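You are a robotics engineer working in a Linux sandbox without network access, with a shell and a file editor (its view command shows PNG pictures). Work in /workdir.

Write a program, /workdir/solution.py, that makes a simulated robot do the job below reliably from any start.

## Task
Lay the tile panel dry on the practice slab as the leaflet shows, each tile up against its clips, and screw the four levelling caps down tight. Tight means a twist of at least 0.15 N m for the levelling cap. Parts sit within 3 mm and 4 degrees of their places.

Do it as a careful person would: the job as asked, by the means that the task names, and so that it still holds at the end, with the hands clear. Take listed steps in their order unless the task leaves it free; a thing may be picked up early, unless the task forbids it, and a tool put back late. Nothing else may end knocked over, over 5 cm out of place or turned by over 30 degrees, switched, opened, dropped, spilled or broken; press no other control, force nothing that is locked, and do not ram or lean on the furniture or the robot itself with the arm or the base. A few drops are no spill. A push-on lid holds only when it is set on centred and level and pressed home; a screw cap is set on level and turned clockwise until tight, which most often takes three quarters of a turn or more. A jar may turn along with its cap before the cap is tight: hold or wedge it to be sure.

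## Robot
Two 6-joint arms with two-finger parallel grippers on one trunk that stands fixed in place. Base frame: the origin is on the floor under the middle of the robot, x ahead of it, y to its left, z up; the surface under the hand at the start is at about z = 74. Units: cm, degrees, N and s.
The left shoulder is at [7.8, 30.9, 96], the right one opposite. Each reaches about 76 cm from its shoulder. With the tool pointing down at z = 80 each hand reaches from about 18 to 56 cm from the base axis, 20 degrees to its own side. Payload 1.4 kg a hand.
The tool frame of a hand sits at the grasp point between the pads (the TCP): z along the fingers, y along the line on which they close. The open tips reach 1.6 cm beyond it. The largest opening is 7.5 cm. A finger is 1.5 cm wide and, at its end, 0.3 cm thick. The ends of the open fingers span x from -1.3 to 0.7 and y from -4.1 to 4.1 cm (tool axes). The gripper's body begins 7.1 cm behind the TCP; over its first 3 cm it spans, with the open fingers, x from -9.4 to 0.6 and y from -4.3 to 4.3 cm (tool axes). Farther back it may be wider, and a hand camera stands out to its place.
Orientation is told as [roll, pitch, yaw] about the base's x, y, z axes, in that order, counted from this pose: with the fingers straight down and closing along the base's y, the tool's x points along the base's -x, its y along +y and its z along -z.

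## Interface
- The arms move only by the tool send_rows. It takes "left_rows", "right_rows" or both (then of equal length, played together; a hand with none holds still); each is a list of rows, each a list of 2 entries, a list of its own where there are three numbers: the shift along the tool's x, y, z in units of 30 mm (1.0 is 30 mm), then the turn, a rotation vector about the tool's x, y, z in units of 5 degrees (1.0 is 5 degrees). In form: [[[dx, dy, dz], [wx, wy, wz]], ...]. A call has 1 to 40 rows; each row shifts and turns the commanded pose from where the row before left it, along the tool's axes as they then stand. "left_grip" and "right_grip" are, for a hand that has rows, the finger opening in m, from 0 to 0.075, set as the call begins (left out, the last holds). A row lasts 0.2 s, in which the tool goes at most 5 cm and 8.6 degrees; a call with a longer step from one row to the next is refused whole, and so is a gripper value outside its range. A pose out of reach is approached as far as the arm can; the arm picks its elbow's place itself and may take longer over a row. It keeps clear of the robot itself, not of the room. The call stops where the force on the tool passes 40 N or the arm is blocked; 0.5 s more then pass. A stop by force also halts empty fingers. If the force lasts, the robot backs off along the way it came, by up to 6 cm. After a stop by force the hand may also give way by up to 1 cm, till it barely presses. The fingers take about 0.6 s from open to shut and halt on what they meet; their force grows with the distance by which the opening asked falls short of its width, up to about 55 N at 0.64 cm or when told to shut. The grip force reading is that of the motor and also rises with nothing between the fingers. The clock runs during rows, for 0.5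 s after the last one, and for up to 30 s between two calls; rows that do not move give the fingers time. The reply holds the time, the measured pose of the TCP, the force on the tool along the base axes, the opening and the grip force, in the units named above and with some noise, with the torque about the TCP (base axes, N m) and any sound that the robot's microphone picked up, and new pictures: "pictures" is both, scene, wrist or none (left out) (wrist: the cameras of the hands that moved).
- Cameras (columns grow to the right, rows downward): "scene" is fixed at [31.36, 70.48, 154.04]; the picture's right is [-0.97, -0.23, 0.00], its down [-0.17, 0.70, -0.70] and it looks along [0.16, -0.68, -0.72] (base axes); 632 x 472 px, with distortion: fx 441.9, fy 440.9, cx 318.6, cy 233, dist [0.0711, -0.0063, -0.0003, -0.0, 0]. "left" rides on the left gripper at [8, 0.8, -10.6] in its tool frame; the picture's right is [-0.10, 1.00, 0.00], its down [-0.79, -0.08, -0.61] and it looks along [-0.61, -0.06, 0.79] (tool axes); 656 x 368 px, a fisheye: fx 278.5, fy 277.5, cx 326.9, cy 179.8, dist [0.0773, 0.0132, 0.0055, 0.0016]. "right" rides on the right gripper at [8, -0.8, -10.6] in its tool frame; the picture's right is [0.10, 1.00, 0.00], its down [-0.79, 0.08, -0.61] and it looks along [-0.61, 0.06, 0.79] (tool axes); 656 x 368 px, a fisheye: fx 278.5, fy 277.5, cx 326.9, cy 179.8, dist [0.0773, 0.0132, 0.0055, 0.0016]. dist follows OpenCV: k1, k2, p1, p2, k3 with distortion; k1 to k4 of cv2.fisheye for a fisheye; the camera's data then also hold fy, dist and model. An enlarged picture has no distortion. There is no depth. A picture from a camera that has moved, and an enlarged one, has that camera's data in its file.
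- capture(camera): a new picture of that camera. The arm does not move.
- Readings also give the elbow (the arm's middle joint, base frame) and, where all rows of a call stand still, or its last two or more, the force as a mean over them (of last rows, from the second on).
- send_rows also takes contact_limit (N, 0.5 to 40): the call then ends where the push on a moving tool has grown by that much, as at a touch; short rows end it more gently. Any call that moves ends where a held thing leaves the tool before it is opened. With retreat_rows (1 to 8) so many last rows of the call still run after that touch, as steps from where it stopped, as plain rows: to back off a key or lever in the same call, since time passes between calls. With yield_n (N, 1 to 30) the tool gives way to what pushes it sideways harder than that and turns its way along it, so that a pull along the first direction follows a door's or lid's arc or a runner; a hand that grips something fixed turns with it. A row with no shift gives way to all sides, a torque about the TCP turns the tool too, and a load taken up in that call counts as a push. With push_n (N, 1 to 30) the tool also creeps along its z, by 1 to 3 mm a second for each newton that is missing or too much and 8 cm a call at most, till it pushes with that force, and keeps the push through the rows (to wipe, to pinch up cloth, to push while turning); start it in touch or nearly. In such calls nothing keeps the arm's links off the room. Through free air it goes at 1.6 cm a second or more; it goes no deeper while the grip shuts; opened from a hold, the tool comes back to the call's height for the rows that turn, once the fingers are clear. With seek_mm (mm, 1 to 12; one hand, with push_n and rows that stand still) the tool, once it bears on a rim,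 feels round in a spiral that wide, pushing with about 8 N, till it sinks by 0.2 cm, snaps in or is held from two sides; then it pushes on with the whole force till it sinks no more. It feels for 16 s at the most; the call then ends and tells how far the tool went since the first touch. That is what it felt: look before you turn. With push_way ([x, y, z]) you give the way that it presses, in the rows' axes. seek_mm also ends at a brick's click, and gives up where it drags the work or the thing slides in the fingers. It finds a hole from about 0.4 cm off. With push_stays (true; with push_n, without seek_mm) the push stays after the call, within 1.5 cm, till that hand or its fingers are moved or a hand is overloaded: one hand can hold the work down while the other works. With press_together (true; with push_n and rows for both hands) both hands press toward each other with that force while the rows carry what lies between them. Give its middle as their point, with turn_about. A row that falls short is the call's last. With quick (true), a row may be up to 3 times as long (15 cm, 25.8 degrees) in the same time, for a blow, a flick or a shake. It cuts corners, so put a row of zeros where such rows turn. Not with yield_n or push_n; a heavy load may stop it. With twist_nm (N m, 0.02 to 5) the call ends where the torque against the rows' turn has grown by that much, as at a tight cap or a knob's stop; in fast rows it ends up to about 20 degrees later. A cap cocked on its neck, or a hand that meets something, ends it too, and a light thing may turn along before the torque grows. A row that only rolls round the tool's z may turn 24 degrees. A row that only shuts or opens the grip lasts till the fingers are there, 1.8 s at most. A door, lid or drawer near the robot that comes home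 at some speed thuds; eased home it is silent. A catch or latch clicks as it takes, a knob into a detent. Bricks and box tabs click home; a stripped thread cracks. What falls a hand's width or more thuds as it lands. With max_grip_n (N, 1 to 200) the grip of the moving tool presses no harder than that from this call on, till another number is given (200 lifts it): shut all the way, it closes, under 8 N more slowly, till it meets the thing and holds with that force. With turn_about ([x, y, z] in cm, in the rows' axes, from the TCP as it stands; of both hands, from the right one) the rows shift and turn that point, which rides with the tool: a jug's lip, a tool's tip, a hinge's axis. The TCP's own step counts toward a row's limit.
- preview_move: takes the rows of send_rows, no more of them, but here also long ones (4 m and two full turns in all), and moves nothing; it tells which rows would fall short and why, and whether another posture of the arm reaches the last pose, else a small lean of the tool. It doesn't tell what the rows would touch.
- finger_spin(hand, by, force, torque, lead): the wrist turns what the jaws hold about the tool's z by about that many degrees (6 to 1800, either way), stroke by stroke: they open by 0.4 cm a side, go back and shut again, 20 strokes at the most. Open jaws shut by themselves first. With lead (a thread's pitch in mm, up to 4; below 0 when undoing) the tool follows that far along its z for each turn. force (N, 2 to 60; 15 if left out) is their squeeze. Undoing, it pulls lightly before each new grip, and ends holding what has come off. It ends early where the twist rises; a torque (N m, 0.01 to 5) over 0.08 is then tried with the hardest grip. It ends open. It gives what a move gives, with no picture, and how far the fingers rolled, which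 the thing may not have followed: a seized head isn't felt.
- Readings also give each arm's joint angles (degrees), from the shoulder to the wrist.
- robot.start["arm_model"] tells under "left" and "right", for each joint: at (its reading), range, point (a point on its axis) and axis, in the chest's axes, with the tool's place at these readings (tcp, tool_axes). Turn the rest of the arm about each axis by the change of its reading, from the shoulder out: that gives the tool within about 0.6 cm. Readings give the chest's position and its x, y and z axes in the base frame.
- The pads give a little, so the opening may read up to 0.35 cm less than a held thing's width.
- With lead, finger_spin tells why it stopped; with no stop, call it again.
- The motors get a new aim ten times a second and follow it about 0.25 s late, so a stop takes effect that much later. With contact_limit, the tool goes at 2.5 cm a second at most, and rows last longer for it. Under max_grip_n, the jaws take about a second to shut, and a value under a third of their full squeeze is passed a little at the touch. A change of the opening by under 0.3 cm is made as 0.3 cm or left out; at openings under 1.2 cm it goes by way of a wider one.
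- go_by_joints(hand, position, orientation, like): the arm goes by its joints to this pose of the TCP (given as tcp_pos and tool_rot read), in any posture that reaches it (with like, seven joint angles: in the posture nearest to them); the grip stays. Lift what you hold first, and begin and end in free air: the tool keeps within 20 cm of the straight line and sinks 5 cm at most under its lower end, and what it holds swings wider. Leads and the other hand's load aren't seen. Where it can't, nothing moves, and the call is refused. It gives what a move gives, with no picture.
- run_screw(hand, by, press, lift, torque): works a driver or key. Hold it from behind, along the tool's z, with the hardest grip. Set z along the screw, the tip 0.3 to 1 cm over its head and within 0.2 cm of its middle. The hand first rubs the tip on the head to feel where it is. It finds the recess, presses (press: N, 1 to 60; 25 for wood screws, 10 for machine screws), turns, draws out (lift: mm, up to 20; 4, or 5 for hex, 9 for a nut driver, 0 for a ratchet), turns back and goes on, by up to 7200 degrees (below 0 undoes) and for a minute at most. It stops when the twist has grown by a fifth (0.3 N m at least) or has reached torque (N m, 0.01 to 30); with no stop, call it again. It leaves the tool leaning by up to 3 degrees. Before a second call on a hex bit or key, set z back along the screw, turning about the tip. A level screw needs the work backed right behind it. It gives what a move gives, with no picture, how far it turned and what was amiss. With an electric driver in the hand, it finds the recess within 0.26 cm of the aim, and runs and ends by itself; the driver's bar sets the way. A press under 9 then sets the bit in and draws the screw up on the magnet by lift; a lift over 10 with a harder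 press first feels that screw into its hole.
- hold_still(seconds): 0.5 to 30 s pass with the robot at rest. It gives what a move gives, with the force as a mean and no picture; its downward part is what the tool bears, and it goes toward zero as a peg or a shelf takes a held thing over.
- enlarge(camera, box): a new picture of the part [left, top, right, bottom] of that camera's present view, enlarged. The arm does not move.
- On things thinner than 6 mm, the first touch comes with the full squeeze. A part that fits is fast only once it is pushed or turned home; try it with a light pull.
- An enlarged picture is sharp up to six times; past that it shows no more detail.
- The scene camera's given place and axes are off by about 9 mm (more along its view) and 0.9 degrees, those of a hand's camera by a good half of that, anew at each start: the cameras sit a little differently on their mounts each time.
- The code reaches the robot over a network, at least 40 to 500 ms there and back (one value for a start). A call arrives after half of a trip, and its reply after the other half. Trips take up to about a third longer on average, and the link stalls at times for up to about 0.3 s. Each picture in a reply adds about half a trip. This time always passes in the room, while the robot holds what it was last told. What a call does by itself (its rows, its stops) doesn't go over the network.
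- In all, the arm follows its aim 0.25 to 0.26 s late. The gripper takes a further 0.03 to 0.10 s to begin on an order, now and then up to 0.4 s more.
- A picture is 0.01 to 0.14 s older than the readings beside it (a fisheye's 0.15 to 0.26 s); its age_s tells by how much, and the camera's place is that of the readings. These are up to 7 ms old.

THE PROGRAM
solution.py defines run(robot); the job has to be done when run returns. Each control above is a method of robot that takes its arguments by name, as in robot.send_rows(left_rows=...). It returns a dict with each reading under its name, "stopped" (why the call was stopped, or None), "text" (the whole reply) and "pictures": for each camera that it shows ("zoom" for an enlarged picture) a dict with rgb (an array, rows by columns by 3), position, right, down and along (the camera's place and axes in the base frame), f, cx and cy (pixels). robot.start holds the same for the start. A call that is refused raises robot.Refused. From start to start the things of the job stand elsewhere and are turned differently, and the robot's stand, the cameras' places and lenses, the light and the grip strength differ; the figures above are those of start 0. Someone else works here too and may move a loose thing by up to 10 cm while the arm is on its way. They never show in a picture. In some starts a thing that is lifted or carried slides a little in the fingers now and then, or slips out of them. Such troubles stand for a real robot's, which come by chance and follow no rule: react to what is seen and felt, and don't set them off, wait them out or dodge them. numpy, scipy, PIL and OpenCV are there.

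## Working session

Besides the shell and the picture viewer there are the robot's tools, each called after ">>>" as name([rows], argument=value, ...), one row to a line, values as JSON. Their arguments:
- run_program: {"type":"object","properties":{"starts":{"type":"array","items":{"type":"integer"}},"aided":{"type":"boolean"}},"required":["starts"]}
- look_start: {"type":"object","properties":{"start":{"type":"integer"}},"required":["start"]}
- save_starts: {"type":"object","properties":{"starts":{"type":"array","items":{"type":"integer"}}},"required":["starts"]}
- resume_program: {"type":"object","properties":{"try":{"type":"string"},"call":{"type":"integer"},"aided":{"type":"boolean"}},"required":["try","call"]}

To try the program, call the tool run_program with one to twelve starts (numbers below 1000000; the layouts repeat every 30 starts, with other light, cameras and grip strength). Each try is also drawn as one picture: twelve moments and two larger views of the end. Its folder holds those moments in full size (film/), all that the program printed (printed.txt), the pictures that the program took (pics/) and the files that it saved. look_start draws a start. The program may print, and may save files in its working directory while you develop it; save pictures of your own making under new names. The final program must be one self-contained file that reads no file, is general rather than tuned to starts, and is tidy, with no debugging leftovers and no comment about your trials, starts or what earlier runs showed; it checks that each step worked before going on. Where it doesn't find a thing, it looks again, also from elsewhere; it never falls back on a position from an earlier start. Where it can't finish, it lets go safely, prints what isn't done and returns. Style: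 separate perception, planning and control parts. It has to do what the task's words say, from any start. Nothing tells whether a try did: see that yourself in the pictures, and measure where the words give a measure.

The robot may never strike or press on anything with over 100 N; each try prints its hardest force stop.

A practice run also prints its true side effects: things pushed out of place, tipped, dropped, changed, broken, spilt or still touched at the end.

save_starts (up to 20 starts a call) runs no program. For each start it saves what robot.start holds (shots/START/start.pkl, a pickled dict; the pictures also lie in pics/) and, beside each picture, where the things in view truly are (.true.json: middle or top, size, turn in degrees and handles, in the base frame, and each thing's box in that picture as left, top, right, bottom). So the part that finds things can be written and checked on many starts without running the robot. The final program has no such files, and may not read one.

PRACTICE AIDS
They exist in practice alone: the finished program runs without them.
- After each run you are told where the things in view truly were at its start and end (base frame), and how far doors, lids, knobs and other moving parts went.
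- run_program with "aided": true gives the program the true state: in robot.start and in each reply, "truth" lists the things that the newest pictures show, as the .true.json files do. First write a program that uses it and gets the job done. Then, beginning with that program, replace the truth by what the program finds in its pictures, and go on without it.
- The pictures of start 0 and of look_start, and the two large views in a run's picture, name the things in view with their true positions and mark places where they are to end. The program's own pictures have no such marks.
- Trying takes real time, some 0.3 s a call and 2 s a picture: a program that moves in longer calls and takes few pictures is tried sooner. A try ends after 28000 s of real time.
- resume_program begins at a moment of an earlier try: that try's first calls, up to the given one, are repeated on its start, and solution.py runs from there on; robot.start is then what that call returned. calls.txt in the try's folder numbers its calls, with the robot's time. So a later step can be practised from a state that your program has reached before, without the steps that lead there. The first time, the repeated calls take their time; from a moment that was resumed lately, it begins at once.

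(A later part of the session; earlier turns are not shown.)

```bash
cd /workdir/dev; ls -la . src exp; wc -l src/*; cat mk.sh; cat rec.py; cat src/00_head.py src/10_geometry.py
```

```text
.:
total 1228
drwxr-xr-x 5 agent agent   4096 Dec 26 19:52 .
drwxr-xr-x 8 agent agent   4096 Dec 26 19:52 ..
-rw-r--r-- 1 agent agent   2369 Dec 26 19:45 ba.py
-rw-r--r-- 1 agent agent   3819 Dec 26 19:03 base0.py
-rw-r--r-- 1 agent agent 150492 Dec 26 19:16 cal.pkl
-rw-r--r-- 1 agent agent 239112 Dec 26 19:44 cal2.pkl
-rw-r--r-- 1 agent agent    684 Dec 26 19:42 ds.py
-rw-r--r-- 1 agent agent    666 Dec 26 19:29 dump.py
-rw-r--r-- 1 agent agent   4548 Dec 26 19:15 eng0.py
drwxr-xr-x 2 agent agent   4096 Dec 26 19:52 exp
-rw-r--r-- 1 agent agent   4365 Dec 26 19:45 fing.pkl
-rw-r--r-- 1 agent agent   1516 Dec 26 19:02 kin0.py
-rw-r--r-- 1 agent agent   2391 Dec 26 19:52 lib.py
-rw-r--r-- 1 agent agent 728937 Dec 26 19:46 lin.pkl
-rwxr-xr-x 1 agent agent    302 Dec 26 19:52 mk.sh
-rw-r--r-- 1 agent agent    630 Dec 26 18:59 montage.py
-rw-r--r-- 1 agent agent    795 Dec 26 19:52 rec.py
drwxr-xr-x 2 agent agent   4096 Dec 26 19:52 src
-rw-r--r-- 1 agent agent    578 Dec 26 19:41 t1.py
-rw-r--r-- 1 agent agent    869 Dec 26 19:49 t2.py
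-rw-r--r-- 1 agent agent    467 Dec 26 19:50 t3.py
-rw-r--r-- 1 agent agent   1473 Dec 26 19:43 t4.py
-rw-r--r-- 1 agent agent   1876 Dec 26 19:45 t5.py
-rw-r--r-- 1 agent agent   1227 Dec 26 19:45 t6.py
-rw-r--r-- 1 agent agent    987 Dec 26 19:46 t7.py
-rw-r--r-- 1 agent agent   3695 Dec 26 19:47 t8.py
-rw-r--r-- 1 agent agent   1044 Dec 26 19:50 t9.py
-rw-r--r-- 1 agent agent   2241 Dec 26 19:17 t_cal.py
-rw-r--r-- 1 agent agent   2110 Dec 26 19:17 t_cal2.py
-rw-r--r-- 1 agent agent    433 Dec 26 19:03 t_kin.py
-rw-r--r-- 1 agent agent   1609 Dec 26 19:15 t_slab.py
-rw-r--r-- 1 agent agent   1172 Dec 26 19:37 tri.py
drwxr-xr-x 2 agent agent   4096 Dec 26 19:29 view

exp:
total 28
drwxr-xr-x 2 agent agent 4096 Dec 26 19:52 .
drwxr-xr-x 5 agent agent 4096 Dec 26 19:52 ..
-rw-r--r-- 1 agent agent 1172 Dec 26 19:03 e1.py
-rw-r--r-- 1 agent agent 1990 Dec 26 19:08 e2.py
-rw-r--r-- 1 agent agent 2116 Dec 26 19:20 e3.py
-rw-r--r-- 1 agent agent 1745 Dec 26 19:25 e4.py
-rw-r--r-- 1 agent agent 2372 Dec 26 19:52 e5.py

src:
total 72
drwxr-xr-x 2 agent agent  4096 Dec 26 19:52 .
drwxr-xr-x 5 agent agent  4096 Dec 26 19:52 ..
-rw-r--r-- 1 agent agent   313 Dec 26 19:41 00_head.py
-rw-r--r-- 1 agent agent  6172 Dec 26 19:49 10_geometry.py
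-rw-r--r-- 1 agent agent  4663 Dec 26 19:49 20_things.py
-rw-r--r-- 1 agent agent 13230 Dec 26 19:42 30_vision.py
-rw-r--r-- 1 agent agent  7096 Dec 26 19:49 40_arm_model.py
-rw-r--r-- 1 agent agent  6705 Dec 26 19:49 50_search.py
-rw-r--r-- 1 agent agent  9736 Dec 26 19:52 70_arm.py
   12 src/00_head.py
  173 src/10_geometry.py
  100 src/20_things.py
  260 src/30_vision.py
  132 src/40_arm_model.py
  126 src/50_search.py
  188 src/70_arm.py
  991 total
#!/bin/bash
# mk.sh [experiment.py] : builds solution.py with recorder; "final" builds the clean one
cd /workdir/dev
if [ "$1" = final ]; then cat src/*.py | grep -v '# DEV$' > ../solution.py
else cat src/*.py $1 rec.py > ../solution.py; fi
python3 -m py_compile ../solution.py && wc -l ../solution.py


# ---- dev recorder
import pickle as _pk
class _Rec:
    def __init__(s,robot):
        s._r=robot;s.Refused=robot.Refused;s.start=robot.start;s._f=open('rec.pkl','wb');s.n=0;s._put('start',{},robot.start)
    def _put(s,name,kw,r):
        r=dict(r);r['pictures']={k:{a:b for a,b in p.items() if a!='rgb'} for k,p in r.get('pictures',{}).items()}
        _pk.dump((name,kw,r),s._f);s._f.flush()
    def note(s,**kw):_pk.dump(('note',kw,s.n),s._f);s._f.flush()
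    def __getattr__(s,name):
        f=getattr(s._r,name)
        def g(**kw):
            try:r=f(**kw)
            except s.Refused as e:
                _pk.dump(('refused',kw,str(e)),s._f);raise
            s.n+=1;s._put(name,kw,r);return r
        return g
_run=run
def run(robot):
    global REC
    REC=_Rec(robot);_run(REC)
"""Lays a dry tile panel on the practice slab and screws its levelling caps tight."""

import functools
import itertools
import math
from dataclasses import dataclass, field

import cv2
import numpy as np
from scipy import ndimage
from scipy.spatial import ConvexHull
from scipy.spatial.transform import Rotation


# =============================================================================
# Geometry: poses are 4 x 4 matrices, lengths are in cm, angles in degrees
# =============================================================================

X_AXIS, Y_AXIS, UP = np.eye(3)
FINGERS_DOWN = np.diag([-1.0, 1.0, -1.0])


def unit(v):
    v = np.asarray(v, float)
    return v / np.maximum(np.linalg.norm(v, axis=-1, keepdims=True), 1e-12)


def norm(v):
    return float(np.linalg.norm(v))


def turn(vector):
    """Rotation matrix of a rotation vector."""
    return cv2.Rodrigues(np.radians(np.asarray(vector, float)))[0]


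def turn_vector(rotation):
    return np.degrees(Rotation.from_matrix(rotation).as_rotvec())


def turn_between(a, b):
    """The shortest rotation vector that takes direction a to direction b."""
    axis = np.cross(a, b)
    return unit(axis) * math.degrees(math.atan2(norm(axis), np.dot(a, b)))


def pose(position=(0, 0, 0), rotation=None):
    result = np.eye(4)
    result[:3, 3] = position
    if rotation is not None:
        result[:3, :3] = rotation
    return result


def flat_pose(position, yaw=0.0):
    return pose(position, turn(UP * yaw))


def inverse(p):
    return pose(-p[:3, :3].T @ p[:3, 3], p[:3, :3].T)


def apply(p, points):
    return np.asarray(points, float) @ p[:3, :3].T + p[:3, 3]


def shifted(p, shift):
    return pose(p[:3, 3] + shift, p[:3, :3])


def turned_about(p, vector, centre):
    rotation = turn(vector)
    return pose(centre + rotation @ (p[:3, 3] - centre), rotation @ p[:3, :3])


def moved(p, twist):
    """The pose shifted by twist[:3] and turned about its origin by twist[3:], in outer axes."""
    return pose(p[:3, 3] + twist[:3], turn(twist[3:]) @ p[:3, :3])


def twist_between(a, b):
    """The twist that moves pose a to pose b."""
    return np.concatenate([b[:3, 3] - a[:3, 3], turn_vector(b[:3, :3] @ a[:3, :3].T)])


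def yaw_of(p):
    return math.degrees(math.atan2(p[1, 0], p[0, 0]))


def lean_of(p):
    return math.degrees(math.acos(min(1.0, max(-1.0, p[2, 2]))))


def wrap(angle, period=360.0):
    return (angle + period / 2) % period - period / 2


def tool_rotation(yaw, tilt=0.0, roll=0.0):
    """Fingers down, tilted forward about their closing line, rolled sideways, then yawed."""
    return turn(UP * yaw) @ turn(X_AXIS * roll) @ turn(Y_AXIS * -tilt) @ FINGERS_DOWN


def spread_of(shifts, turns, axes=np.eye(3)):
    """Covariance of a twist, from its standard deviations along the given axes."""
    sigmas = np.concatenate([np.broadcast_to(shifts, 3), np.broadcast_to(turns, 3)])
    root = np.kron(np.eye(2), axes) * sigmas
    return root @ root.T


def derivative(function, x, step=1e-3):
    """Jacobian, as twists, of a function that gives a pose."""
    at_x = function(x)
    return np.stack([twist_between(at_x, function(x + step * e)) for e in np.eye(len(x))], 1) / step


class Solid:
    """A convex solid: its corners, its face planes and the edges between its faces."""

    def __init__(self, corners):
        self.corners = np.asarray(corners, float)
        hull = ConvexHull(self.corners)
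        self.planes = np.unique(hull.equations.round(6), axis=0)
        self.edges = []
        for i, neighbours in enumerate(hull.neighbors):
            for k, j in enumerate(neighbours):
                one, other = hull.equations[i, :3], hull.equations[j, :3]
                if i < j and one @ other < 0.9995:
                    a, b = self.corners[np.delete(hull.simplices[i], k)]
                    self.edges.append((a, b, one, other))

    def crossed(self, start, ends, margin=0.0):
        """Which straight stretches from one start pass through the solid, grown by the margin."""
        at_start = self.planes[:, :3] @ start + self.planes[:, 3] - margin
        change = (ends - start) @ self.planes[:, :3].T
        change[np.abs(change) < 1e-9] = 1e-9
        share = -at_start / change
        enter = np.where(change < 0, share, 0.0).max(axis=-1)
        leave = np.where(change > 0, share, 1.0).min(axis=-1)
        return np.maximum(enter, 0.0) < np.minimum(leave, 1.0)

    def distance(self, points):
        """How far points lie outside the solid, along its face normals."""
        return (points @ self.planes[:, :3].T + self.planes[:, 3]).max(axis=-1)


def oblong(half_x, half_y, z, centre=(0.0, 0.0)):
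    return [(centre[0] + i * half_x, centre[1] + j * half_y, z)
            for i, j in ((-1, -1), (1, -1), (1, 1), (-1, 1))]


def block(half_x, half_y, low, high, centre=(0.0, 0.0)):
    return Solid(oblong(half_x, half_y, low, centre) + oblong(half_x, half_y, high, centre))


def ring(radius, z, count=24):
    angles = np.arange(count) * 2 * np.pi / count
    return [(radius * np.cos(a), radius * np.sin(a), z) for a in angles]


class Shape:
    """A thing as convex solids, with points along the edges by which pictures show it.

    Each point has the direction of its edge and the normals of the two faces that meet there.
    Where lines are given, each by its ends and its outward direction, they stand for the edges.
    """

    def __init__(self, solids, spacing, lines=()):
        self.solids = solids
        self.corners = np.concatenate([solid.corners for solid in solids])
        self.centre = (self.corners.min(axis=0) + self.corners.max(axis=0)) / 2
        self.radius = np.linalg.norm(self.corners - self.centre, axis=1).max()
        edges = ([(a, b, outward, outward, -1) for a, b, outward in lines]
                 or [edge + (i,) for i, solid in enumerate(solids) for edge in solid.edges])
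        rows = []
        for a, b, one, other, owner in edges:
            count = max(1, round(norm(b - a) / spacing))
            for share in (np.arange(count) + 0.5) / count:
                rows.append((a + share * (b - a), unit(b - a), one, other, owner))
        self.points, self.along, self.one, self.other, self.owner = map(np.array, zip(*rows))

    def distance(self, points):
        return np.min([solid.distance(points) for solid in self.solids], axis=0)

    def hides(self, eye, points, margin):
        return np.any([solid.crossed(eye, points, margin) for solid in self.solids], axis=0)
```

```bash
cd /workdir/dev; cat src/20_things.py src/30_vision.py
```

```text
# =============================================================================
# The things of the job. The work frame lies on the middle of the slab's top, with x across the
# slab away from the robot and y along it. A part's frame lies in the middle of its underside.
# =============================================================================

SLAB_HALF = (11.54, 17.555)
TABLE_Z, BOARD_Z = -2.2, -1.0
SLAB_Z_IN_BASE = 76.2
ROW_PITCH, TILE_PITCH = 5.36, 10.36
POCKET_HALF, POCKET_DEPTH = (1.553, 1.849), 0.2
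GROOVE_HALF, GROOVE_DEPTH, GROOVE_Y = (7.925, 0.534), 0.3, 15.996
POCKETS = [(i * ROW_PITCH / 2, j * TILE_PITCH / 2) for i in (1, -1) for j in (1, -1)]
GROOVES = [(0.0, GROOVE_Y), (0.0, -GROOVE_Y)]
TILE_THICKNESS, STRAP_TOP, CAP_HEIGHT = 1.0, 3.2, 3.4


def rim(centre, half, around_hollow):
    """The four lines round an oblong on the slab's top, each with the direction off that top."""
    corners = np.array(oblong(*half, 0.0, centre))
    sides = zip(corners, np.roll(corners, -1, axis=0))
    return [(a, b, unit(np.cross(UP, b - a)) * (1 if around_hollow else -1)) for a, b in sides]


def slab_shape():
    lines = rim((0.0, 0.0), SLAB_HALF, False)
    lines += [line for centre in POCKETS for line in rim(centre, POCKET_HALF, True)]
    lines += [line for centre in GROOVES for line in rim(centre, GROOVE_HALF, True)]
    return Shape([block(*SLAB_HALF, TABLE_Z, 0.0)], 0.5, lines)


def clip_shape(p=(1.5, 1.8, 0.2, 0.15, 0.8, 2.95, 0.05, 0.6, STRAP_TOP, 1.25, 0.15, 0.6, 0.8)):
    strap = Solid(oblong(p[3], p[4], p[2]) + oblong(p[3], p[4], p[5]) + oblong(p[6], p[7], p[8]))
    rib = Solid(oblong(p[9], p[10], p[2]) + oblong(p[9], p[10], p[11]) + oblong(p[9], 0.02, p[12]))
    return Shape([block(p[0], p[1], 0.0, p[2]), strap, rib], 0.3)


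def cap_shape(p=(1.85, 0.35, 1.25, 0.95, 1.25, CAP_HEIGHT, 0.75)):
    flange = Solid(ring(p[0], 0.0) + ring(p[0], p[1]) + ring(p[2], p[3]))
    body = Solid(ring(p[4], p[3]) + ring(p[4], p[5]))
    return Shape([flange, body], 0.4)


@dataclass(eq=False)
class Kind:
    """A kind of thing. Its colours are blobs in the space of log(r/g), log(b/g) and the log of
    the brightness, all against the slab's grey: each is a middle and three widths."""
    name: str
    sort: str
    shape: Shape
    colours: list


TILE_SHAPE = Shape([block(2.5, 5.0, 0.0, TILE_THICKNESS)], 0.5)
SLAB = Kind("slab", "slab", slab_shape(), [((0, 0, -0.1), (0.12, 0.12, 0.45))])
WHITE = Kind("white tile", "tile", TILE_SHAPE, [((0, 0, 0), (0.1, 0.1, 0.5))])
GREEN = Kind("green tile", "tile", TILE_SHAPE, [((-0.5, -0.1, -0.6), (0.25, 0.1, 0.5))])
BLACK = Kind("black tile", "tile", TILE_SHAPE, [((0, 0, -1), (0.1, 0.1, 0.5))])
TRIM = Kind("edge trim", "trim", Shape([block(7.85, 0.5, 0.0, 1.3)], 0.5), [((0.3, -0.9, -0.4), (0.2, 0.3, 0.5))])
CLIP = Kind("levelling clip", "clip", clip_shape(), [((0.2, -1.5, -0.4), (0.1, 0.4, 0.5))])
CAP = Kind("levelling cap", "cap", cap_shape(), [((1.2, 0, -1), (0.3, 0.2, 0.6))])
PART_KINDS = (TRIM, CLIP, WHITE, BLACK, GREEN, CAP)


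@dataclass(eq=False)
class Part:
    kind: Kind
    pose: np.ndarray


# A finger in the tool frame, with y counted outward from its pad. Its sections, from the tip on,
# are z, least x, greatest x and thickness; its outline is the one that the hand's camera sees.
FINGER_SECTIONS = [(1.4, -0.6, 0.6, 0.28), (-1.4, -3.1, 0.6, 0.76), (-4.0, -6.0, 0.6, 1.9),
                   (-4.7, -9.4, 0.6, 2.2), (-6.6, -9.4, 0.6, 2.5)]
FINGER_OUTLINE = [(-3.98, 0.148, -2.53), (-1.86, 0.004, -0.15), (-0.557, 0.0, 1.297), (-0.228, 0.003, 1.336),
                  (0.488, 0.006, 1.342), (0.598, 0.234, 1.339), (0.567, 0.311, 1.155), (0.581, 0.759, -1.403),
                  (0.603, 1.46, -3.12)]
WIDEST_OPENING = 7.5


@functools.lru_cache(maxsize=64)
def hand_shape(opening):
    """The gripper with its fingers that far open, in the tool frame."""
    def corners(side, z, least, greatest, thickness):
        return [(x, side * (opening / 2 + y), z) for x in (least, greatest) for y in (0, thickness)]

    fingers = [Solid(corners(side, *a) + corners(side, *b))
               for side in (1, -1) for a, b in zip(FINGER_SECTIONS, FINGER_SECTIONS[1:])]
    return Shape(fingers + [block(5.1, 4.3, -10.1, -6.1, (-4.4, 0.0))], 0.4)


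def open_fingers(opening):
    lines = []
    for side in (1, -1):
        points = (np.array(FINGER_OUTLINE) + Y_AXIS * opening / 2) * (1, side, 1)
        outward = [-side * Y_AXIS] * 4 + [UP] + [side * Y_AXIS] * 3
        lines += zip(points, points[1:], outward)
    shape = Shape([block(2.0, opening / 2, -3.0, 1.4)], 0.15, lines)
    return Kind("fingers", "hand", shape, [((0, 0, -1.5), (0.2, 0.2, 0.5))])


# =============================================================================
# Perception: pictures, and fitting the edges of a known shape to them
# =============================================================================

def colour_space(colours):
    red, green, blue = np.moveaxis(np.maximum(colours, 0) + 0.04, -1, 0)
    return np.stack([np.log(red / green), np.log(blue / green), np.log((red + green + blue) / 3)], -1)


def likeness(kind, colours):
    """From 0 to 1, how well the colours suit a kind of thing."""
    features = colour_space(colours)
    apart = np.min([(((features - np.float32(middle)) / np.float32(widths)) ** 2).sum(axis=-1)
                    for middle, widths in kind.colours], axis=0)
    return 1 / (1 + (apart / 6) ** 2)


class View:
    """One picture with its lens; its colours are given against the slab's grey."""

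    def __init__(self, picture, grey):
        self.image = cv2.GaussianBlur(np.float32(picture["rgb"] / grey), (0, 0), 0.6)
        self.size = np.array(self.image.shape[1::-1])
        self.focal = np.array([picture["f"], picture.get("fy", picture["f"])])
        self.centre = np.array([picture["cx"], picture["cy"]])
        self.bend = np.asarray(picture["dist"], float) if picture.get("model") == "fisheye" else None

    def project(self, points):
        """Pixels of points given in the camera's frame."""
        if self.bend is None:
            return points[..., :2] / np.maximum(points[..., 2:], 1e-3) * self.focal + self.centre
        aside = np.hypot(points[..., 0], points[..., 1])
        angle = np.arctan2(aside, points[..., 2])
        bent = angle * np.polyval([*self.bend[::-1], 1.0], angle * angle)
        return points[..., :2] * (bent / np.maximum(aside, 1e-9))[..., None] * self.focal + self.centre

    def rays(self, pixels):
        """Directions, in the camera's frame, in which the pixels look."""
        flat = (np.asarray(pixels, float) - self.centre) / self.focal
        if self.bend is None:
            return unit(np.concatenate([flat, np.ones_like(flat[..., :1])], -1))
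        bent = angle = np.linalg.norm(flat, axis=-1, keepdims=True)
        for _ in range(8):
            angle = (angle + bent / np.polyval([*self.bend[::-1], 1.0], angle * angle)) / 2
        return np.concatenate([unit(flat) * np.sin(angle), np.cos(angle)], -1)

    def shows(self, points, border=4):
        pixels = self.project(points)
        inside = ((pixels > border) & (pixels < self.size - 1 - border)).all(axis=-1)
        return inside & (unit(points)[..., 2] > 0.42)

    def colours(self, pixels):
        """Colours at a grid of pixels."""
        return cv2.remap(self.image, np.float32(pixels), None, cv2.INTER_LINEAR,
                         borderMode=cv2.BORDER_REPLICATE)


@dataclass
class Look:
    """The pictures taken from one place: a wide one first, then enlarged ones."""
    views: list
    eye: np.ndarray
    tool: np.ndarray
    opening: float

    def in_camera(self, points):
        return apply(inverse(self.eye), points)

    def behind_hand(self, points, margin):
        to_tool = inverse(self.tool)
        hand = hand_shape(round(self.opening, 1))
        return hand.hides(apply(to_tool, self.eye[:3, 3]), apply(to_tool, points), margin)

    def hidden(self, points, others):
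        """Which points lie behind the hand or the other parts, or too close to them to tell."""
        result = self.behind_hand(points, 0.12)
        eye = self.eye[:3, 3]
        sight = unit(points - eye)
        for part in others:
            shape, to_part = part.kind.shape, inverse(part.pose)
            centre = apply(part.pose, shape.centre) - eye
            near = centre @ centre - (sight @ centre) ** 2 < (shape.radius + 0.3) ** 2
            if near.any():
                result[near] |= shape.hides(apply(to_part, eye), apply(to_part, points[near]), 0.1)
        return result

    def sees(self, points):
        return self.views[0].shows(self.in_camera(points)) & ~self.behind_hand(points, 0.2)


def visible_edges(shape, placed, look, others):
    """The edge points of a shape that the camera should see, and which of them are its outline.

    Also gives the share of the outline that nothing else hides."""
    eye = apply(inverse(placed), look.eye[:3, 3])
    sight = unit(eye - shape.points)
    one, other = (sight * shape.one).sum(axis=1), (sight * shape.other).sum(axis=1)
    outline = ((one > 0) != (other > 0)) | (shape.owner < 0)
    crease = (np.minimum(one, other) > 0.15) & ((shape.one * shape.other).sum(axis=1) < 0.85)
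    index = np.flatnonzero(outline | crease)
    for i, solid in enumerate(shape.solids if len(shape.solids) > 1 else ()):
        foreign = shape.owner[index] != i
        index = index[~(foreign & solid.crossed(eye, shape.points[index], 0.01))]
        beyond = shape.points[index] - 2 * shape.radius * sight[index]
        outline[index] &= ~((shape.owner[index] != i) & solid.crossed(eye, beyond))
    whole = max(1, outline[index].sum())
    if others is not None:
        index = index[~look.hidden(apply(placed, shape.points[index]), others)]
    return index, outline[index], whole


class Trace:
    """The edge points of a placed shape in one view, and what the picture holds across them.

    slope tells how many pixels each point moves outward for a twist of the shape; strength tells,
    for each point and each of the offsets, how much it looks like the shape's edge there.
    """

    def __init__(self, kind, placed, look, view, visible, reach):
        shape, (index, outline, _) = kind.shape, visible
        to_camera = inverse(look.eye) @ placed
        shown = view.shows(apply(to_camera, shape.points[index]))
        self.index, self.outline = index[shown], outline[shown]
        self.count = len(self.index)
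        if self.count == 0:
            return
        points = apply(placed, shape.points[self.index])
        seen = look.in_camera(points)
        self.pixels = view.project(seen)
        flow = np.stack([view.project(seen + 1e-3 * axis) - self.pixels for axis in look.eye[:3, :3]], -1) / 1e-3
        along = unit(np.einsum("nij,nj->ni", flow, shape.along[self.index] @ placed[:3, :3].T))
        across = np.stack([-along[:, 1], along[:, 0]], 1)
        gain = np.einsum("ni,nij->nj", across, flow)
        outward = (shape.one + shape.other)[self.index] @ placed[:3, :3].T
        sign = np.where((gain * outward).sum(axis=1) < 0, -1.0, 1.0)[:, None]
        self.across, self.gain = across * sign, gain * sign
        self.slope = np.concatenate([self.gain, np.radians(np.cross(points - placed[:3, 3], self.gain))], 1)
        self.step = 0.5 if reach <= 4 else 1.0
        self._read(kind, view, along, reach)

    def _read(self, kind, view, along, reach):
        near, far = round(1 / self.step), round(2 / self.step)
        count = math.ceil(reach / self.step) + far
        offsets = np.arange(-count, count + 1) * self.step
        line = self.pixels[:, None] + self.across[:, None] * offsets[:, None]
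        profile = sum(view.colours(line + k * along[:, None]) for k in (-1, 0, 1)) / 3
        self.offsets = offsets[far:-far]
        inner, outer = profile[:, far - near:-far - near], profile[:, far + near:near - far]
        self.contrast = np.linalg.norm(inner - outer, axis=-1)
        relative = self.contrast / (np.linalg.norm(inner + outer, axis=-1) / 2 + 0.25)
        alike = likeness(kind, profile)
        inside, outside = alike[:, :-2 * far], alike[:, 2 * far:]
        if kind.sort == "slab":
            plausible = inside * ((inner - outer).sum(axis=-1) > 0)
        else:
            plausible = np.where(self.outline[:, None], (0.15 + 0.85 * inside) * (1 - 0.7 * outside),
                                 0.5 * np.minimum(inside, outside))
        self.strength = plausible * relative ** 2 / (relative ** 2 + 0.07 ** 2)

    def matches(self, expected, tolerance):
        """For each point the offset and the strength of the best edge near where it is expected."""
        before, at, after = self.contrast[:, :-2], self.contrast[:, 1:-1], self.contrast[:, 2:]
        strength = self.strength[:, 1:-1] * (at >= before) * (at > after)
        nearness = np.exp(-0.5 * ((self.offsets[1:-1] - expected[:, None]) / tolerance) ** 2)
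        best = np.arange(self.count), np.argmax(strength * nearness * np.sqrt(at), axis=1)
        bend = np.minimum(before[best] - 2 * at[best] + after[best], -1e-6)
        between = np.clip(0.5 * (before[best] - after[best]) / bend, -0.5, 0.5)
        return self.offsets[1:-1][best[1]] + between * self.step, strength[best]


@dataclass
class Fit:
    """agreement: the share of the visible outline that the picture bears out;
    seen: the share of the whole outline that is visible."""
    pose: np.ndarray
    spread: np.ndarray
    agreement: float
    seen: float

    def holds(self, agreement=0.6, seen=0.25):
        return self.agreement >= agreement and self.seen >= seen


def search_twist(trace, spread, offset, information, doubt):
    """The twist that brings most edge points onto edges.

    Twists are drawn from the spread; the best of them are pulled in on ever sharper edges."""
    rows = np.arange(0, trace.count, 1 + trace.count // 160)
    slope = trace.slope[rows]
    twists = np.random.default_rng(0).standard_normal((1200, 6)) @ np.linalg.cholesky(spread).T
    twists[0] = 0

    def read(table):
        columns = np.rint((twists @ slope.T - trace.offsets[0]) / trace.step).astype(int) + 1
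        return np.pad(table, ((0, 0), (1, 1)))[np.arange(len(rows)), columns.clip(0, table.shape[1] + 1)]

    def ranked(support):
        penalty = 0.003 * (((twists + offset) @ information) * (twists + offset)).sum(axis=1)
        return twists[np.argsort(penalty - read(support).mean(axis=1))]

    for blur, kept in zip(np.geomspace(max(doubt / 3, 1.2), 0.8, 4), (40, 24, 12, 6)):
        apart = trace.offsets[:, None] - trace.offsets
        bell = np.exp(-0.5 * (apart / blur) ** 2) * trace.step
        mass = trace.strength[rows] @ bell
        pull = trace.strength[rows] @ (bell * apart) / (mass + 1e-3)
        support = np.tanh(mass / 2)
        twists = ranked(support)[:kept]
        for _ in range(3):
            weighted = slope.T * read(support)[:, None] / (4 * blur ** 2)
            push = np.einsum("kin,kn->ki", weighted, read(pull)) * 1.4 - (twists + offset) @ information
            twists = twists + np.linalg.solve(weighted @ slope + information, push[..., None])[..., 0]
    return ranked(support)[0]


def refine_twist(traces, offset, information, tolerance):
    """The twist that fits the nearest edges best, with its information and the edges' support."""
    slope = np.concatenate([trace.slope for trace in traces])
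    pixels_per_cm = np.concatenate([np.linalg.norm(trace.gain, axis=1) for trace in traces])
    noise = np.hypot(0.35, 0.015 * pixels_per_cm)
    found = [trace.matches(np.zeros(trace.count), tolerance * 1.5) for trace in traces]
    offsets, strength = (np.concatenate(column) for column in zip(*found))
    twist = np.zeros(6)
    for _ in range(5):
        misfit = (offsets - slope @ twist) / (noise * tolerance)
        weights = strength / (1 + misfit ** 2) ** 2 / noise ** 2 / 3
        total = information + slope.T @ (slope * weights[:, None])
        twist = np.linalg.solve(total, slope.T @ (weights * offsets) - information @ offset)
    return twist, total, (np.abs(offsets - slope @ twist) < 2.2 * noise) & (strength > 0.12)


def fit_shape(kind, guess, spread, look, others=()):
    """Fits a kind's shape to the pictures, from a guess at its pose with that spread.

    others are the parts that may hide it; with None, not even the hand can."""
    information = np.linalg.inv(spread)
    placed, wide = guess, look.views[0]
    for scale in (1.0, 0.35):
        visible = visible_edges(kind.shape, placed, look, others)
        trace = Trace(kind, placed, look, wide, visible, 1)
        if trace.count < 8:
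            return Fit(guess, spread, 0.0, 0.0)
        doubt = scale * np.sqrt(np.einsum("ni,ij,nj->n", trace.slope, spread, trace.slope).mean())
        if doubt > 0.8:
            trace = Trace(kind, placed, look, wide, visible, min(3 * doubt + 2, 40))
            placed = moved(placed, search_twist(trace, spread * scale ** 2, twist_between(guess, placed),
                                                information, doubt))
    stages = [([wide], 3.0), ([wide], 1.8)] + [(look.views, 3.0)] * (len(look.views) > 1) + [(look.views, 1.5)]
    for views, tolerance in stages:
        visible = visible_edges(kind.shape, placed, look, others)
        traces = [Trace(kind, placed, look, view, visible, min(4, 2 * tolerance)) for view in views]
        if traces[0].count < 8:
            return Fit(guess, spread, 0.0, 0.0)
        traces = [trace for trace in traces if trace.count]
        twist, total, support = refine_twist(traces, twist_between(guess, placed), information, tolerance)
        placed = moved(placed, twist)
    weights = np.concatenate([np.where(trace.outline, 1.0, 0.3) for trace in traces])
    return Fit(placed, np.linalg.inv(total), float(support @ weights / weights.sum()),
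               traces[0].outline.sum() / visible[2])
```

```bash
cd /workdir/dev; cat src/40_arm_model.py src/50_search.py
```

```text
# =============================================================================
# Perception: where an arm really is, learnt from its pictures of the slab and of its own fingers
# =============================================================================

UPPER_ARM, FOREARM, ELBOW_BEND = 26.4, math.hypot(6.0, 24.5), math.degrees(math.atan2(6.0, 24.5))
SHOULDER_OFFSET, WRIST_LINK, TOOL_OFFSET = 2.0, 7.4, np.array([4.4, 0.0, 16.63])
LOWEST_JOINTS = np.array([-148.0, -88.0, 31.0, -88.0, 2.0, -118.0])
HIGHEST_JOINTS = np.array([173.0, 118.0, 175.0, 88.0, 178.0, 118.0])


class Linkage:
    """An arm's joints as its motors tell them, in the robot's base frame."""

    def __init__(self, side, chest):
        self.side = side
        self.shoulder = np.asarray(chest) + (6.0, 30.0 * side, 0.0)
        self.flange = np.array([[1, 0, 0], [0, 0, -side], [0, side, 0]], float)

    def chain(self, joints):
        """The points of shoulder, elbow, forearm's end and wrist, and the tool's pose."""
        swing = turn(UP * -self.side * joints[0])
        pitches = np.radians(np.cumsum(joints[1:4]) - (0, ELBOW_BEND, 0))
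        links = np.stack([np.sin(pitches), np.zeros(3), np.cos(pitches)], 1) * [[UPPER_ARM], [FOREARM], [WRIST_LINK]]
        points = self.shoulder + np.cumsum(np.vstack([X_AXIS * SHOULDER_OFFSET, links]), axis=0) @ swing.T
        rotation = (swing @ turn(Y_AXIS * sum(joints[1:4])) @ turn(X_AXIS * -self.side * joints[4])
                    @ turn(Y_AXIS * joints[5]) @ self.flange)
        return points, pose(points[3] + rotation @ TOOL_OFFSET, rotation)

    def tool(self, joints):
        return self.chain(joints)[1]

    def joints(self, tool):
        """The joint angles for a pose of the tool. Beyond reach the elbow's angle runs out of range."""
        wrist = tool[:3, 3] - tool[:3, :3] @ TOOL_OFFSET - self.shoulder
        swing = math.degrees(math.atan2(wrist[1], wrist[0]))
        rotation = turn(UP * -swing) @ tool[:3, :3]
        roll = math.degrees(math.acos(min(1.0, max(-1.0, -self.side * rotation[1, 2]))))
        pitch = math.atan2(rotation[0, 2], rotation[2, 2]) % (2 * math.pi)
        out = math.hypot(wrist[0], wrist[1]) - SHOULDER_OFFSET - WRIST_LINK * math.sin(pitch)
        up = wrist[2] - WRIST_LINK * math.cos(pitch)
        cosine = (out * out + up * up - UPPER_ARM ** 2 - FOREARM ** 2) / (2 * UPPER_ARM * FOREARM)
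        bend = math.acos(min(1.0, max(-1.0, cosine)))
        lift = math.degrees(math.atan2(out, up) - math.atan2(FOREARM * math.sin(bend), UPPER_ARM + FOREARM * math.cos(bend)))
        elbow, pitch = math.degrees(bend) + ELBOW_BEND, math.degrees(pitch)
        spin = (turn(Y_AXIS * pitch) @ turn(X_AXIS * -self.side * roll) @ self.flange).T @ rotation
        return np.array([-self.side * swing, lift, elbow - 100 * max(0.0, cosine - 1), pitch - lift - elbow, roll,
                         -self.side * math.degrees(math.atan2(spin[1, 0], spin[0, 0]))])

    def levers(self, joints):
        """The lever with which the hand's weight turns each joint."""
        points, tool = self.chain(joints)
        weight = points[3] + 7.0 * tool[:3, 2]
        swing = turn(UP * -self.side * joints[0])
        out = (weight - points[:3]) @ swing[:, 0]
        aside = self.side * (weight - points[3]) @ swing[:, 1]
        return np.array([0.0, out[0] - 40.0, out[1] - 25.0, out[2], aside, 0.0])


class Calibration:
    """A Kalman filter over the errors of one arm: where its readings put the tool in the work frame.

    The state holds the joints' offsets, their play, their sag under the hand's weight, the shift
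    and lean of the whole arm, the camera's seat on the hand, and a passing rest in the joints and
    in the tool's position that fades as the arm moves on.
    """

    OFFSET, PLAY, SAG, MOUNT, SEAT = (slice(i, i + 6) for i in range(0, 30, 6))
    REST, JOINT_REST, TOOL_REST = slice(30, 39), slice(30, 36), slice(36, 39)
    REST_SIGMAS = np.array([0.09, 0.02, 0.02, 0.08, 0.04, 0.05, 0.025, 0.025, 0.025])

    def __init__(self, linkage, camera_in_tool):
        self.linkage, self.camera_in_tool = linkage, camera_in_tool
        self.base = pose((0, 0, -SLAB_Z_IN_BASE))
        self.state = np.zeros(39)
        self.state[self.OFFSET] = (0, 0.8, -0.3, 0, 0, 0)
        self.state[self.PLAY] = (0.22, 0.06, 0.02, 0.05, 0.15, 0.13)
        self.state[self.SAG] = (0, 0.004, 0, 0.045, 0.02, 0)
        self.state[self.MOUNT] = (0, 0, -0.4, 0, -0.9, 0)
        self.spread = np.diag(np.concatenate([
            (2.6, 1.0, 1.0, 2.2, 2.0, 2.5), [0.04] * 6, (1e-4, 0.008, 0.008, 0.02, 0.03, 1e-4),
            (2.5, 2.5, 0.5, 0.3, 0.5, 1e-4), [0.6] * 3, [0.45] * 3, self.REST_SIGMAS]) ** 2)

    def _true_joints(self, joints, slack, state):
        return (joints + state[self.OFFSET] + state[self.JOINT_REST] - state[self.PLAY] * slack
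                + state[self.SAG] * self.linkage.levers(joints))

    def _mount(self, state):
        shoulder = pose(self.linkage.shoulder)
        return shifted(self.base @ moved(shoulder, state[self.MOUNT]) @ inverse(shoulder), state[self.TOOL_REST])

    def tool(self, joints, slack, state=None):
        """The tool's pose for these readings; slack tells, from -1 to 1, which way each joint trails."""
        state = self.state if state is None else state
        return self._mount(state) @ self.linkage.tool(self._true_joints(joints, slack, state))

    def camera(self, state=None):
        """The camera's pose in the tool frame."""
        return moved(self.camera_in_tool, (self.state if state is None else state)[self.SEAT])

    def joints(self, tool):
        """The readings at which the tool stands at this pose, with each joint amid its play."""
        true = self.linkage.joints(inverse(self._mount(self.state)) @ tool)
        rough = true - self.state[self.OFFSET]
        return rough + true - self._true_joints(rough, 0.0, self.state)

    @property
    def play(self):
        return np.maximum(self.state[self.PLAY], 0.01)

    def travel(self, change):
        """Lets the passing rest fade after the joints have turned by that much."""
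        fade = np.ones(39)
        fade[self.JOINT_REST] = np.exp(-0.05 - np.abs(change) / 1.5)
        fade[self.TOOL_REST] = math.exp(-0.02 - np.abs(change).max() / 20)
        self.state *= fade
        self.spread *= np.outer(fade, fade)
        self.spread[self.REST, self.REST] += np.diag((1 - fade[self.REST] ** 2) * self.REST_SIGMAS ** 2)

    def learn(self, shows, measure):
        """Learns from a fit. shows(state) is the pose at which a thing should be seen;
        measure(pose, spread) fits it, or gives None."""
        slope = derivative(shows, self.state)
        spread = slope @ self.spread @ slope.T
        fit = measure(shows(self.state), spread)
        if fit is not None:
            gain = self.spread @ slope.T @ np.linalg.inv(spread)
            for _ in range(3):
                self.state = self.state + gain @ twist_between(shows(self.state), fit.pose)
            self.spread = self.spread - gain @ (spread - fit.spread) @ gain.T
        return fit


# =============================================================================
# Perception: finding the slab and the parts in a picture
# =============================================================================

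class TopView:
    """A picture redrawn as seen from above on a level plane; rows run along x, columns along y."""

    def __init__(self, look, low, high, z, cell):
        self.low, self.cell, self.z = np.asarray(low, float), cell, z
        xs, ys = (np.arange(a, b, cell) for a, b in zip(low, high))
        points = np.stack(np.meshgrid(xs, ys, [z], indexing="ij"), -1)[:, :, 0]
        self.colours = look.views[0].colours(look.views[0].project(look.in_camera(points)))
        coarse = points[1::3, 1::3]
        seen = np.float32(look.sees(coarse.reshape(-1, 3)).reshape(coarse.shape[:2]))
        self.seen = cv2.resize(seen, points.shape[1::-1], interpolation=cv2.INTER_NEAREST)

    def mean(self, values, half, yaw, centre=(0.0, 0.0), hole=None):
        """At each cell the mean of the values over a turned oblong, and the share of it that is seen."""
        reach = math.ceil((math.hypot(*half) + math.hypot(*centre)) / self.cell)
        cells = np.stack(np.mgrid[-reach:reach + 1, -reach:reach + 1], -1) * self.cell
        local = np.abs(cells @ turn(UP * yaw)[:2, :2] - centre)
        kernel = np.float32((local <= half).all(axis=-1) & ((local > hole).any(axis=-1) if hole else True))
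        kernel /= kernel.sum()
        share = cv2.filter2D(self.seen, -1, kernel, borderType=cv2.BORDER_CONSTANT)
        total = cv2.filter2D(np.float32(values) * self.seen, -1, kernel, borderType=cv2.BORDER_CONSTANT)
        return total / np.maximum(share, 0.02), share

    def peaks(self, scores, yaws, apart, least, count):
        """The best places, as flat poses, from one map of scores for each yaw."""
        best, turned = np.max(scores, axis=0), np.argmax(scores, axis=0)
        tops = np.argwhere((best == ndimage.maximum_filter(best, round(apart / self.cell) * 2 + 1)) & (best > least))
        tops = sorted(map(tuple, tops), key=lambda cell: -best[cell])[:count]
        return [flat_pose((*(self.low + np.array(cell) * self.cell), self.z), yaws[turned[cell]]) for cell in tops]


def slab_guesses(look):
    """Where a bright, even oblong of the slab's size shows; the look is in the base's axes."""
    top = TopView(look, (15, -50), (85, 50), 0.0, 0.6)
    bright = np.log(top.colours[..., 2] + 0.1)
    yaws, scores = np.arange(-24, 25, 4), []
    inner, outer = np.array(SLAB_HALF) - 0.5, np.array(SLAB_HALF) + 2.0
    for yaw in yaws:
        inside, share = top.mean(bright, inner, yaw)
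        scatter = np.sqrt(np.maximum(top.mean(bright ** 2, inner, yaw)[0] - inside ** 2, 0))
        around, _ = top.mean(bright, outer, yaw, hole=SLAB_HALF)
        scores.append((inside - around - scatter) * np.minimum(share / 0.6, 1))
    return top.peaks(scores, yaws, 3.0, 0.05, 3)


def slab_grey(picture, look, slab):
    """The colour of the slab's top in a picture."""
    across, along = np.meshgrid(np.linspace(-7, 7, 15), np.linspace(-13, 13, 27))
    points = apply(slab, np.stack([across.ravel(), along.ravel(), np.zeros(across.size)], 1))
    pixels = look.views[0].project(look.in_camera(points[look.sees(points)])).round().astype(int)
    return np.median(picture["rgb"][pixels[:, 1], pixels[:, 0]], axis=0) if len(pixels) > 30 else None


class Eye:
    """A hand's camera with what has been learnt about it and its arm."""

    def __init__(self, linkage, picture, tool_as_read):
        axes = np.stack([picture["right"], picture["down"], picture["along"]], 1)
        camera = pose(picture["position"], Rotation.from_matrix(axes).as_matrix())
        self.calibration = Calibration(linkage, inverse(tool_as_read) @ camera)
        self.grey = np.full(3, 170.0)
        self.joints = self.slack = None

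    def look(self, pictures, joints, slack, opening):
        self.joints, self.slack = joints, slack
        return self._update(Look([View(picture, self.grey) for picture in pictures], None, None, opening))

    def _update(self, look):
        look.tool = self.calibration.tool(self.joints, self.slack)
        look.eye = look.tool @ self.calibration.camera()
        return look

    def find_slab(self, picture, joints, slack, opening):
        """Searches the picture for the slab and, if it is there, makes it the work frame."""
        calibration, fits = self.calibration, []
        look = self.look([picture], joints, slack, opening)
        for guess in slab_guesses(look):
            grey = slab_grey(picture, look, guess)
            if grey is not None:
                trial = Look([View(picture, grey)], look.eye, look.tool, opening)
                fit = fit_shape(SLAB, guess, spread_of(1.2, 3.0), trial)
                fits.append((fit_shape(SLAB, fit.pose, spread_of(0.4, 1.0), trial), grey))
        fits = [(fit, grey) for fit, grey in fits if fit.holds(0.7, 0.45)]
        if not fits:
            return False
        fit, self.grey = max(fits, key=lambda pair: pair[0].agreement * pair[0].seen)
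        calibration.base = inverse(flat_pose((*fit.pose[:2, 3], 0.0), yaw_of(fit.pose))) @ calibration.base
        seen_at = inverse(look.eye) @ fit.pose
        look = self.look([picture], joints, slack, opening)
        return self.learn_from_slab(look, (), look.eye @ seen_at)

    def learn_from_slab(self, look, parts, found=None):
        """Corrects the calibration, and the look with it, by where the slab shows."""
        calibration = self.calibration

        def shows(state):
            return look.eye @ inverse(calibration.tool(self.joints, self.slack, state) @ calibration.camera(state))

        def measure(guess, spread):
            if found is not None:
                guess, spread = found, spread_of(0.3, 1.0)
            fit = fit_shape(SLAB, guess, spread, look, parts)
            return fit if fit.holds(0.6, 0.08) else None

        self.last = calibration.learn(shows, measure)
        self._update(look)
        return self.last is not None

    def learn_from_fingers(self, look):
        """Corrects the camera's seat by where the open fingers show."""
        def measure(guess, spread):
            fingers = open_fingers(look.opening)
            fits = [fit_shape(fingers, shifted(guess, look.eye[:3, 2] * depth), spread, look, None)
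                    for depth in (0.0, -1.0, 1.0)]
            fit = max(fits, key=lambda fit: fit.agreement)
            return fit if fit.holds(0.85) else None

        self.last = self.calibration.learn(lambda state: look.eye @ inverse(self.calibration.camera(state)), measure)
        self._update(look)
        return self.last is not None
```

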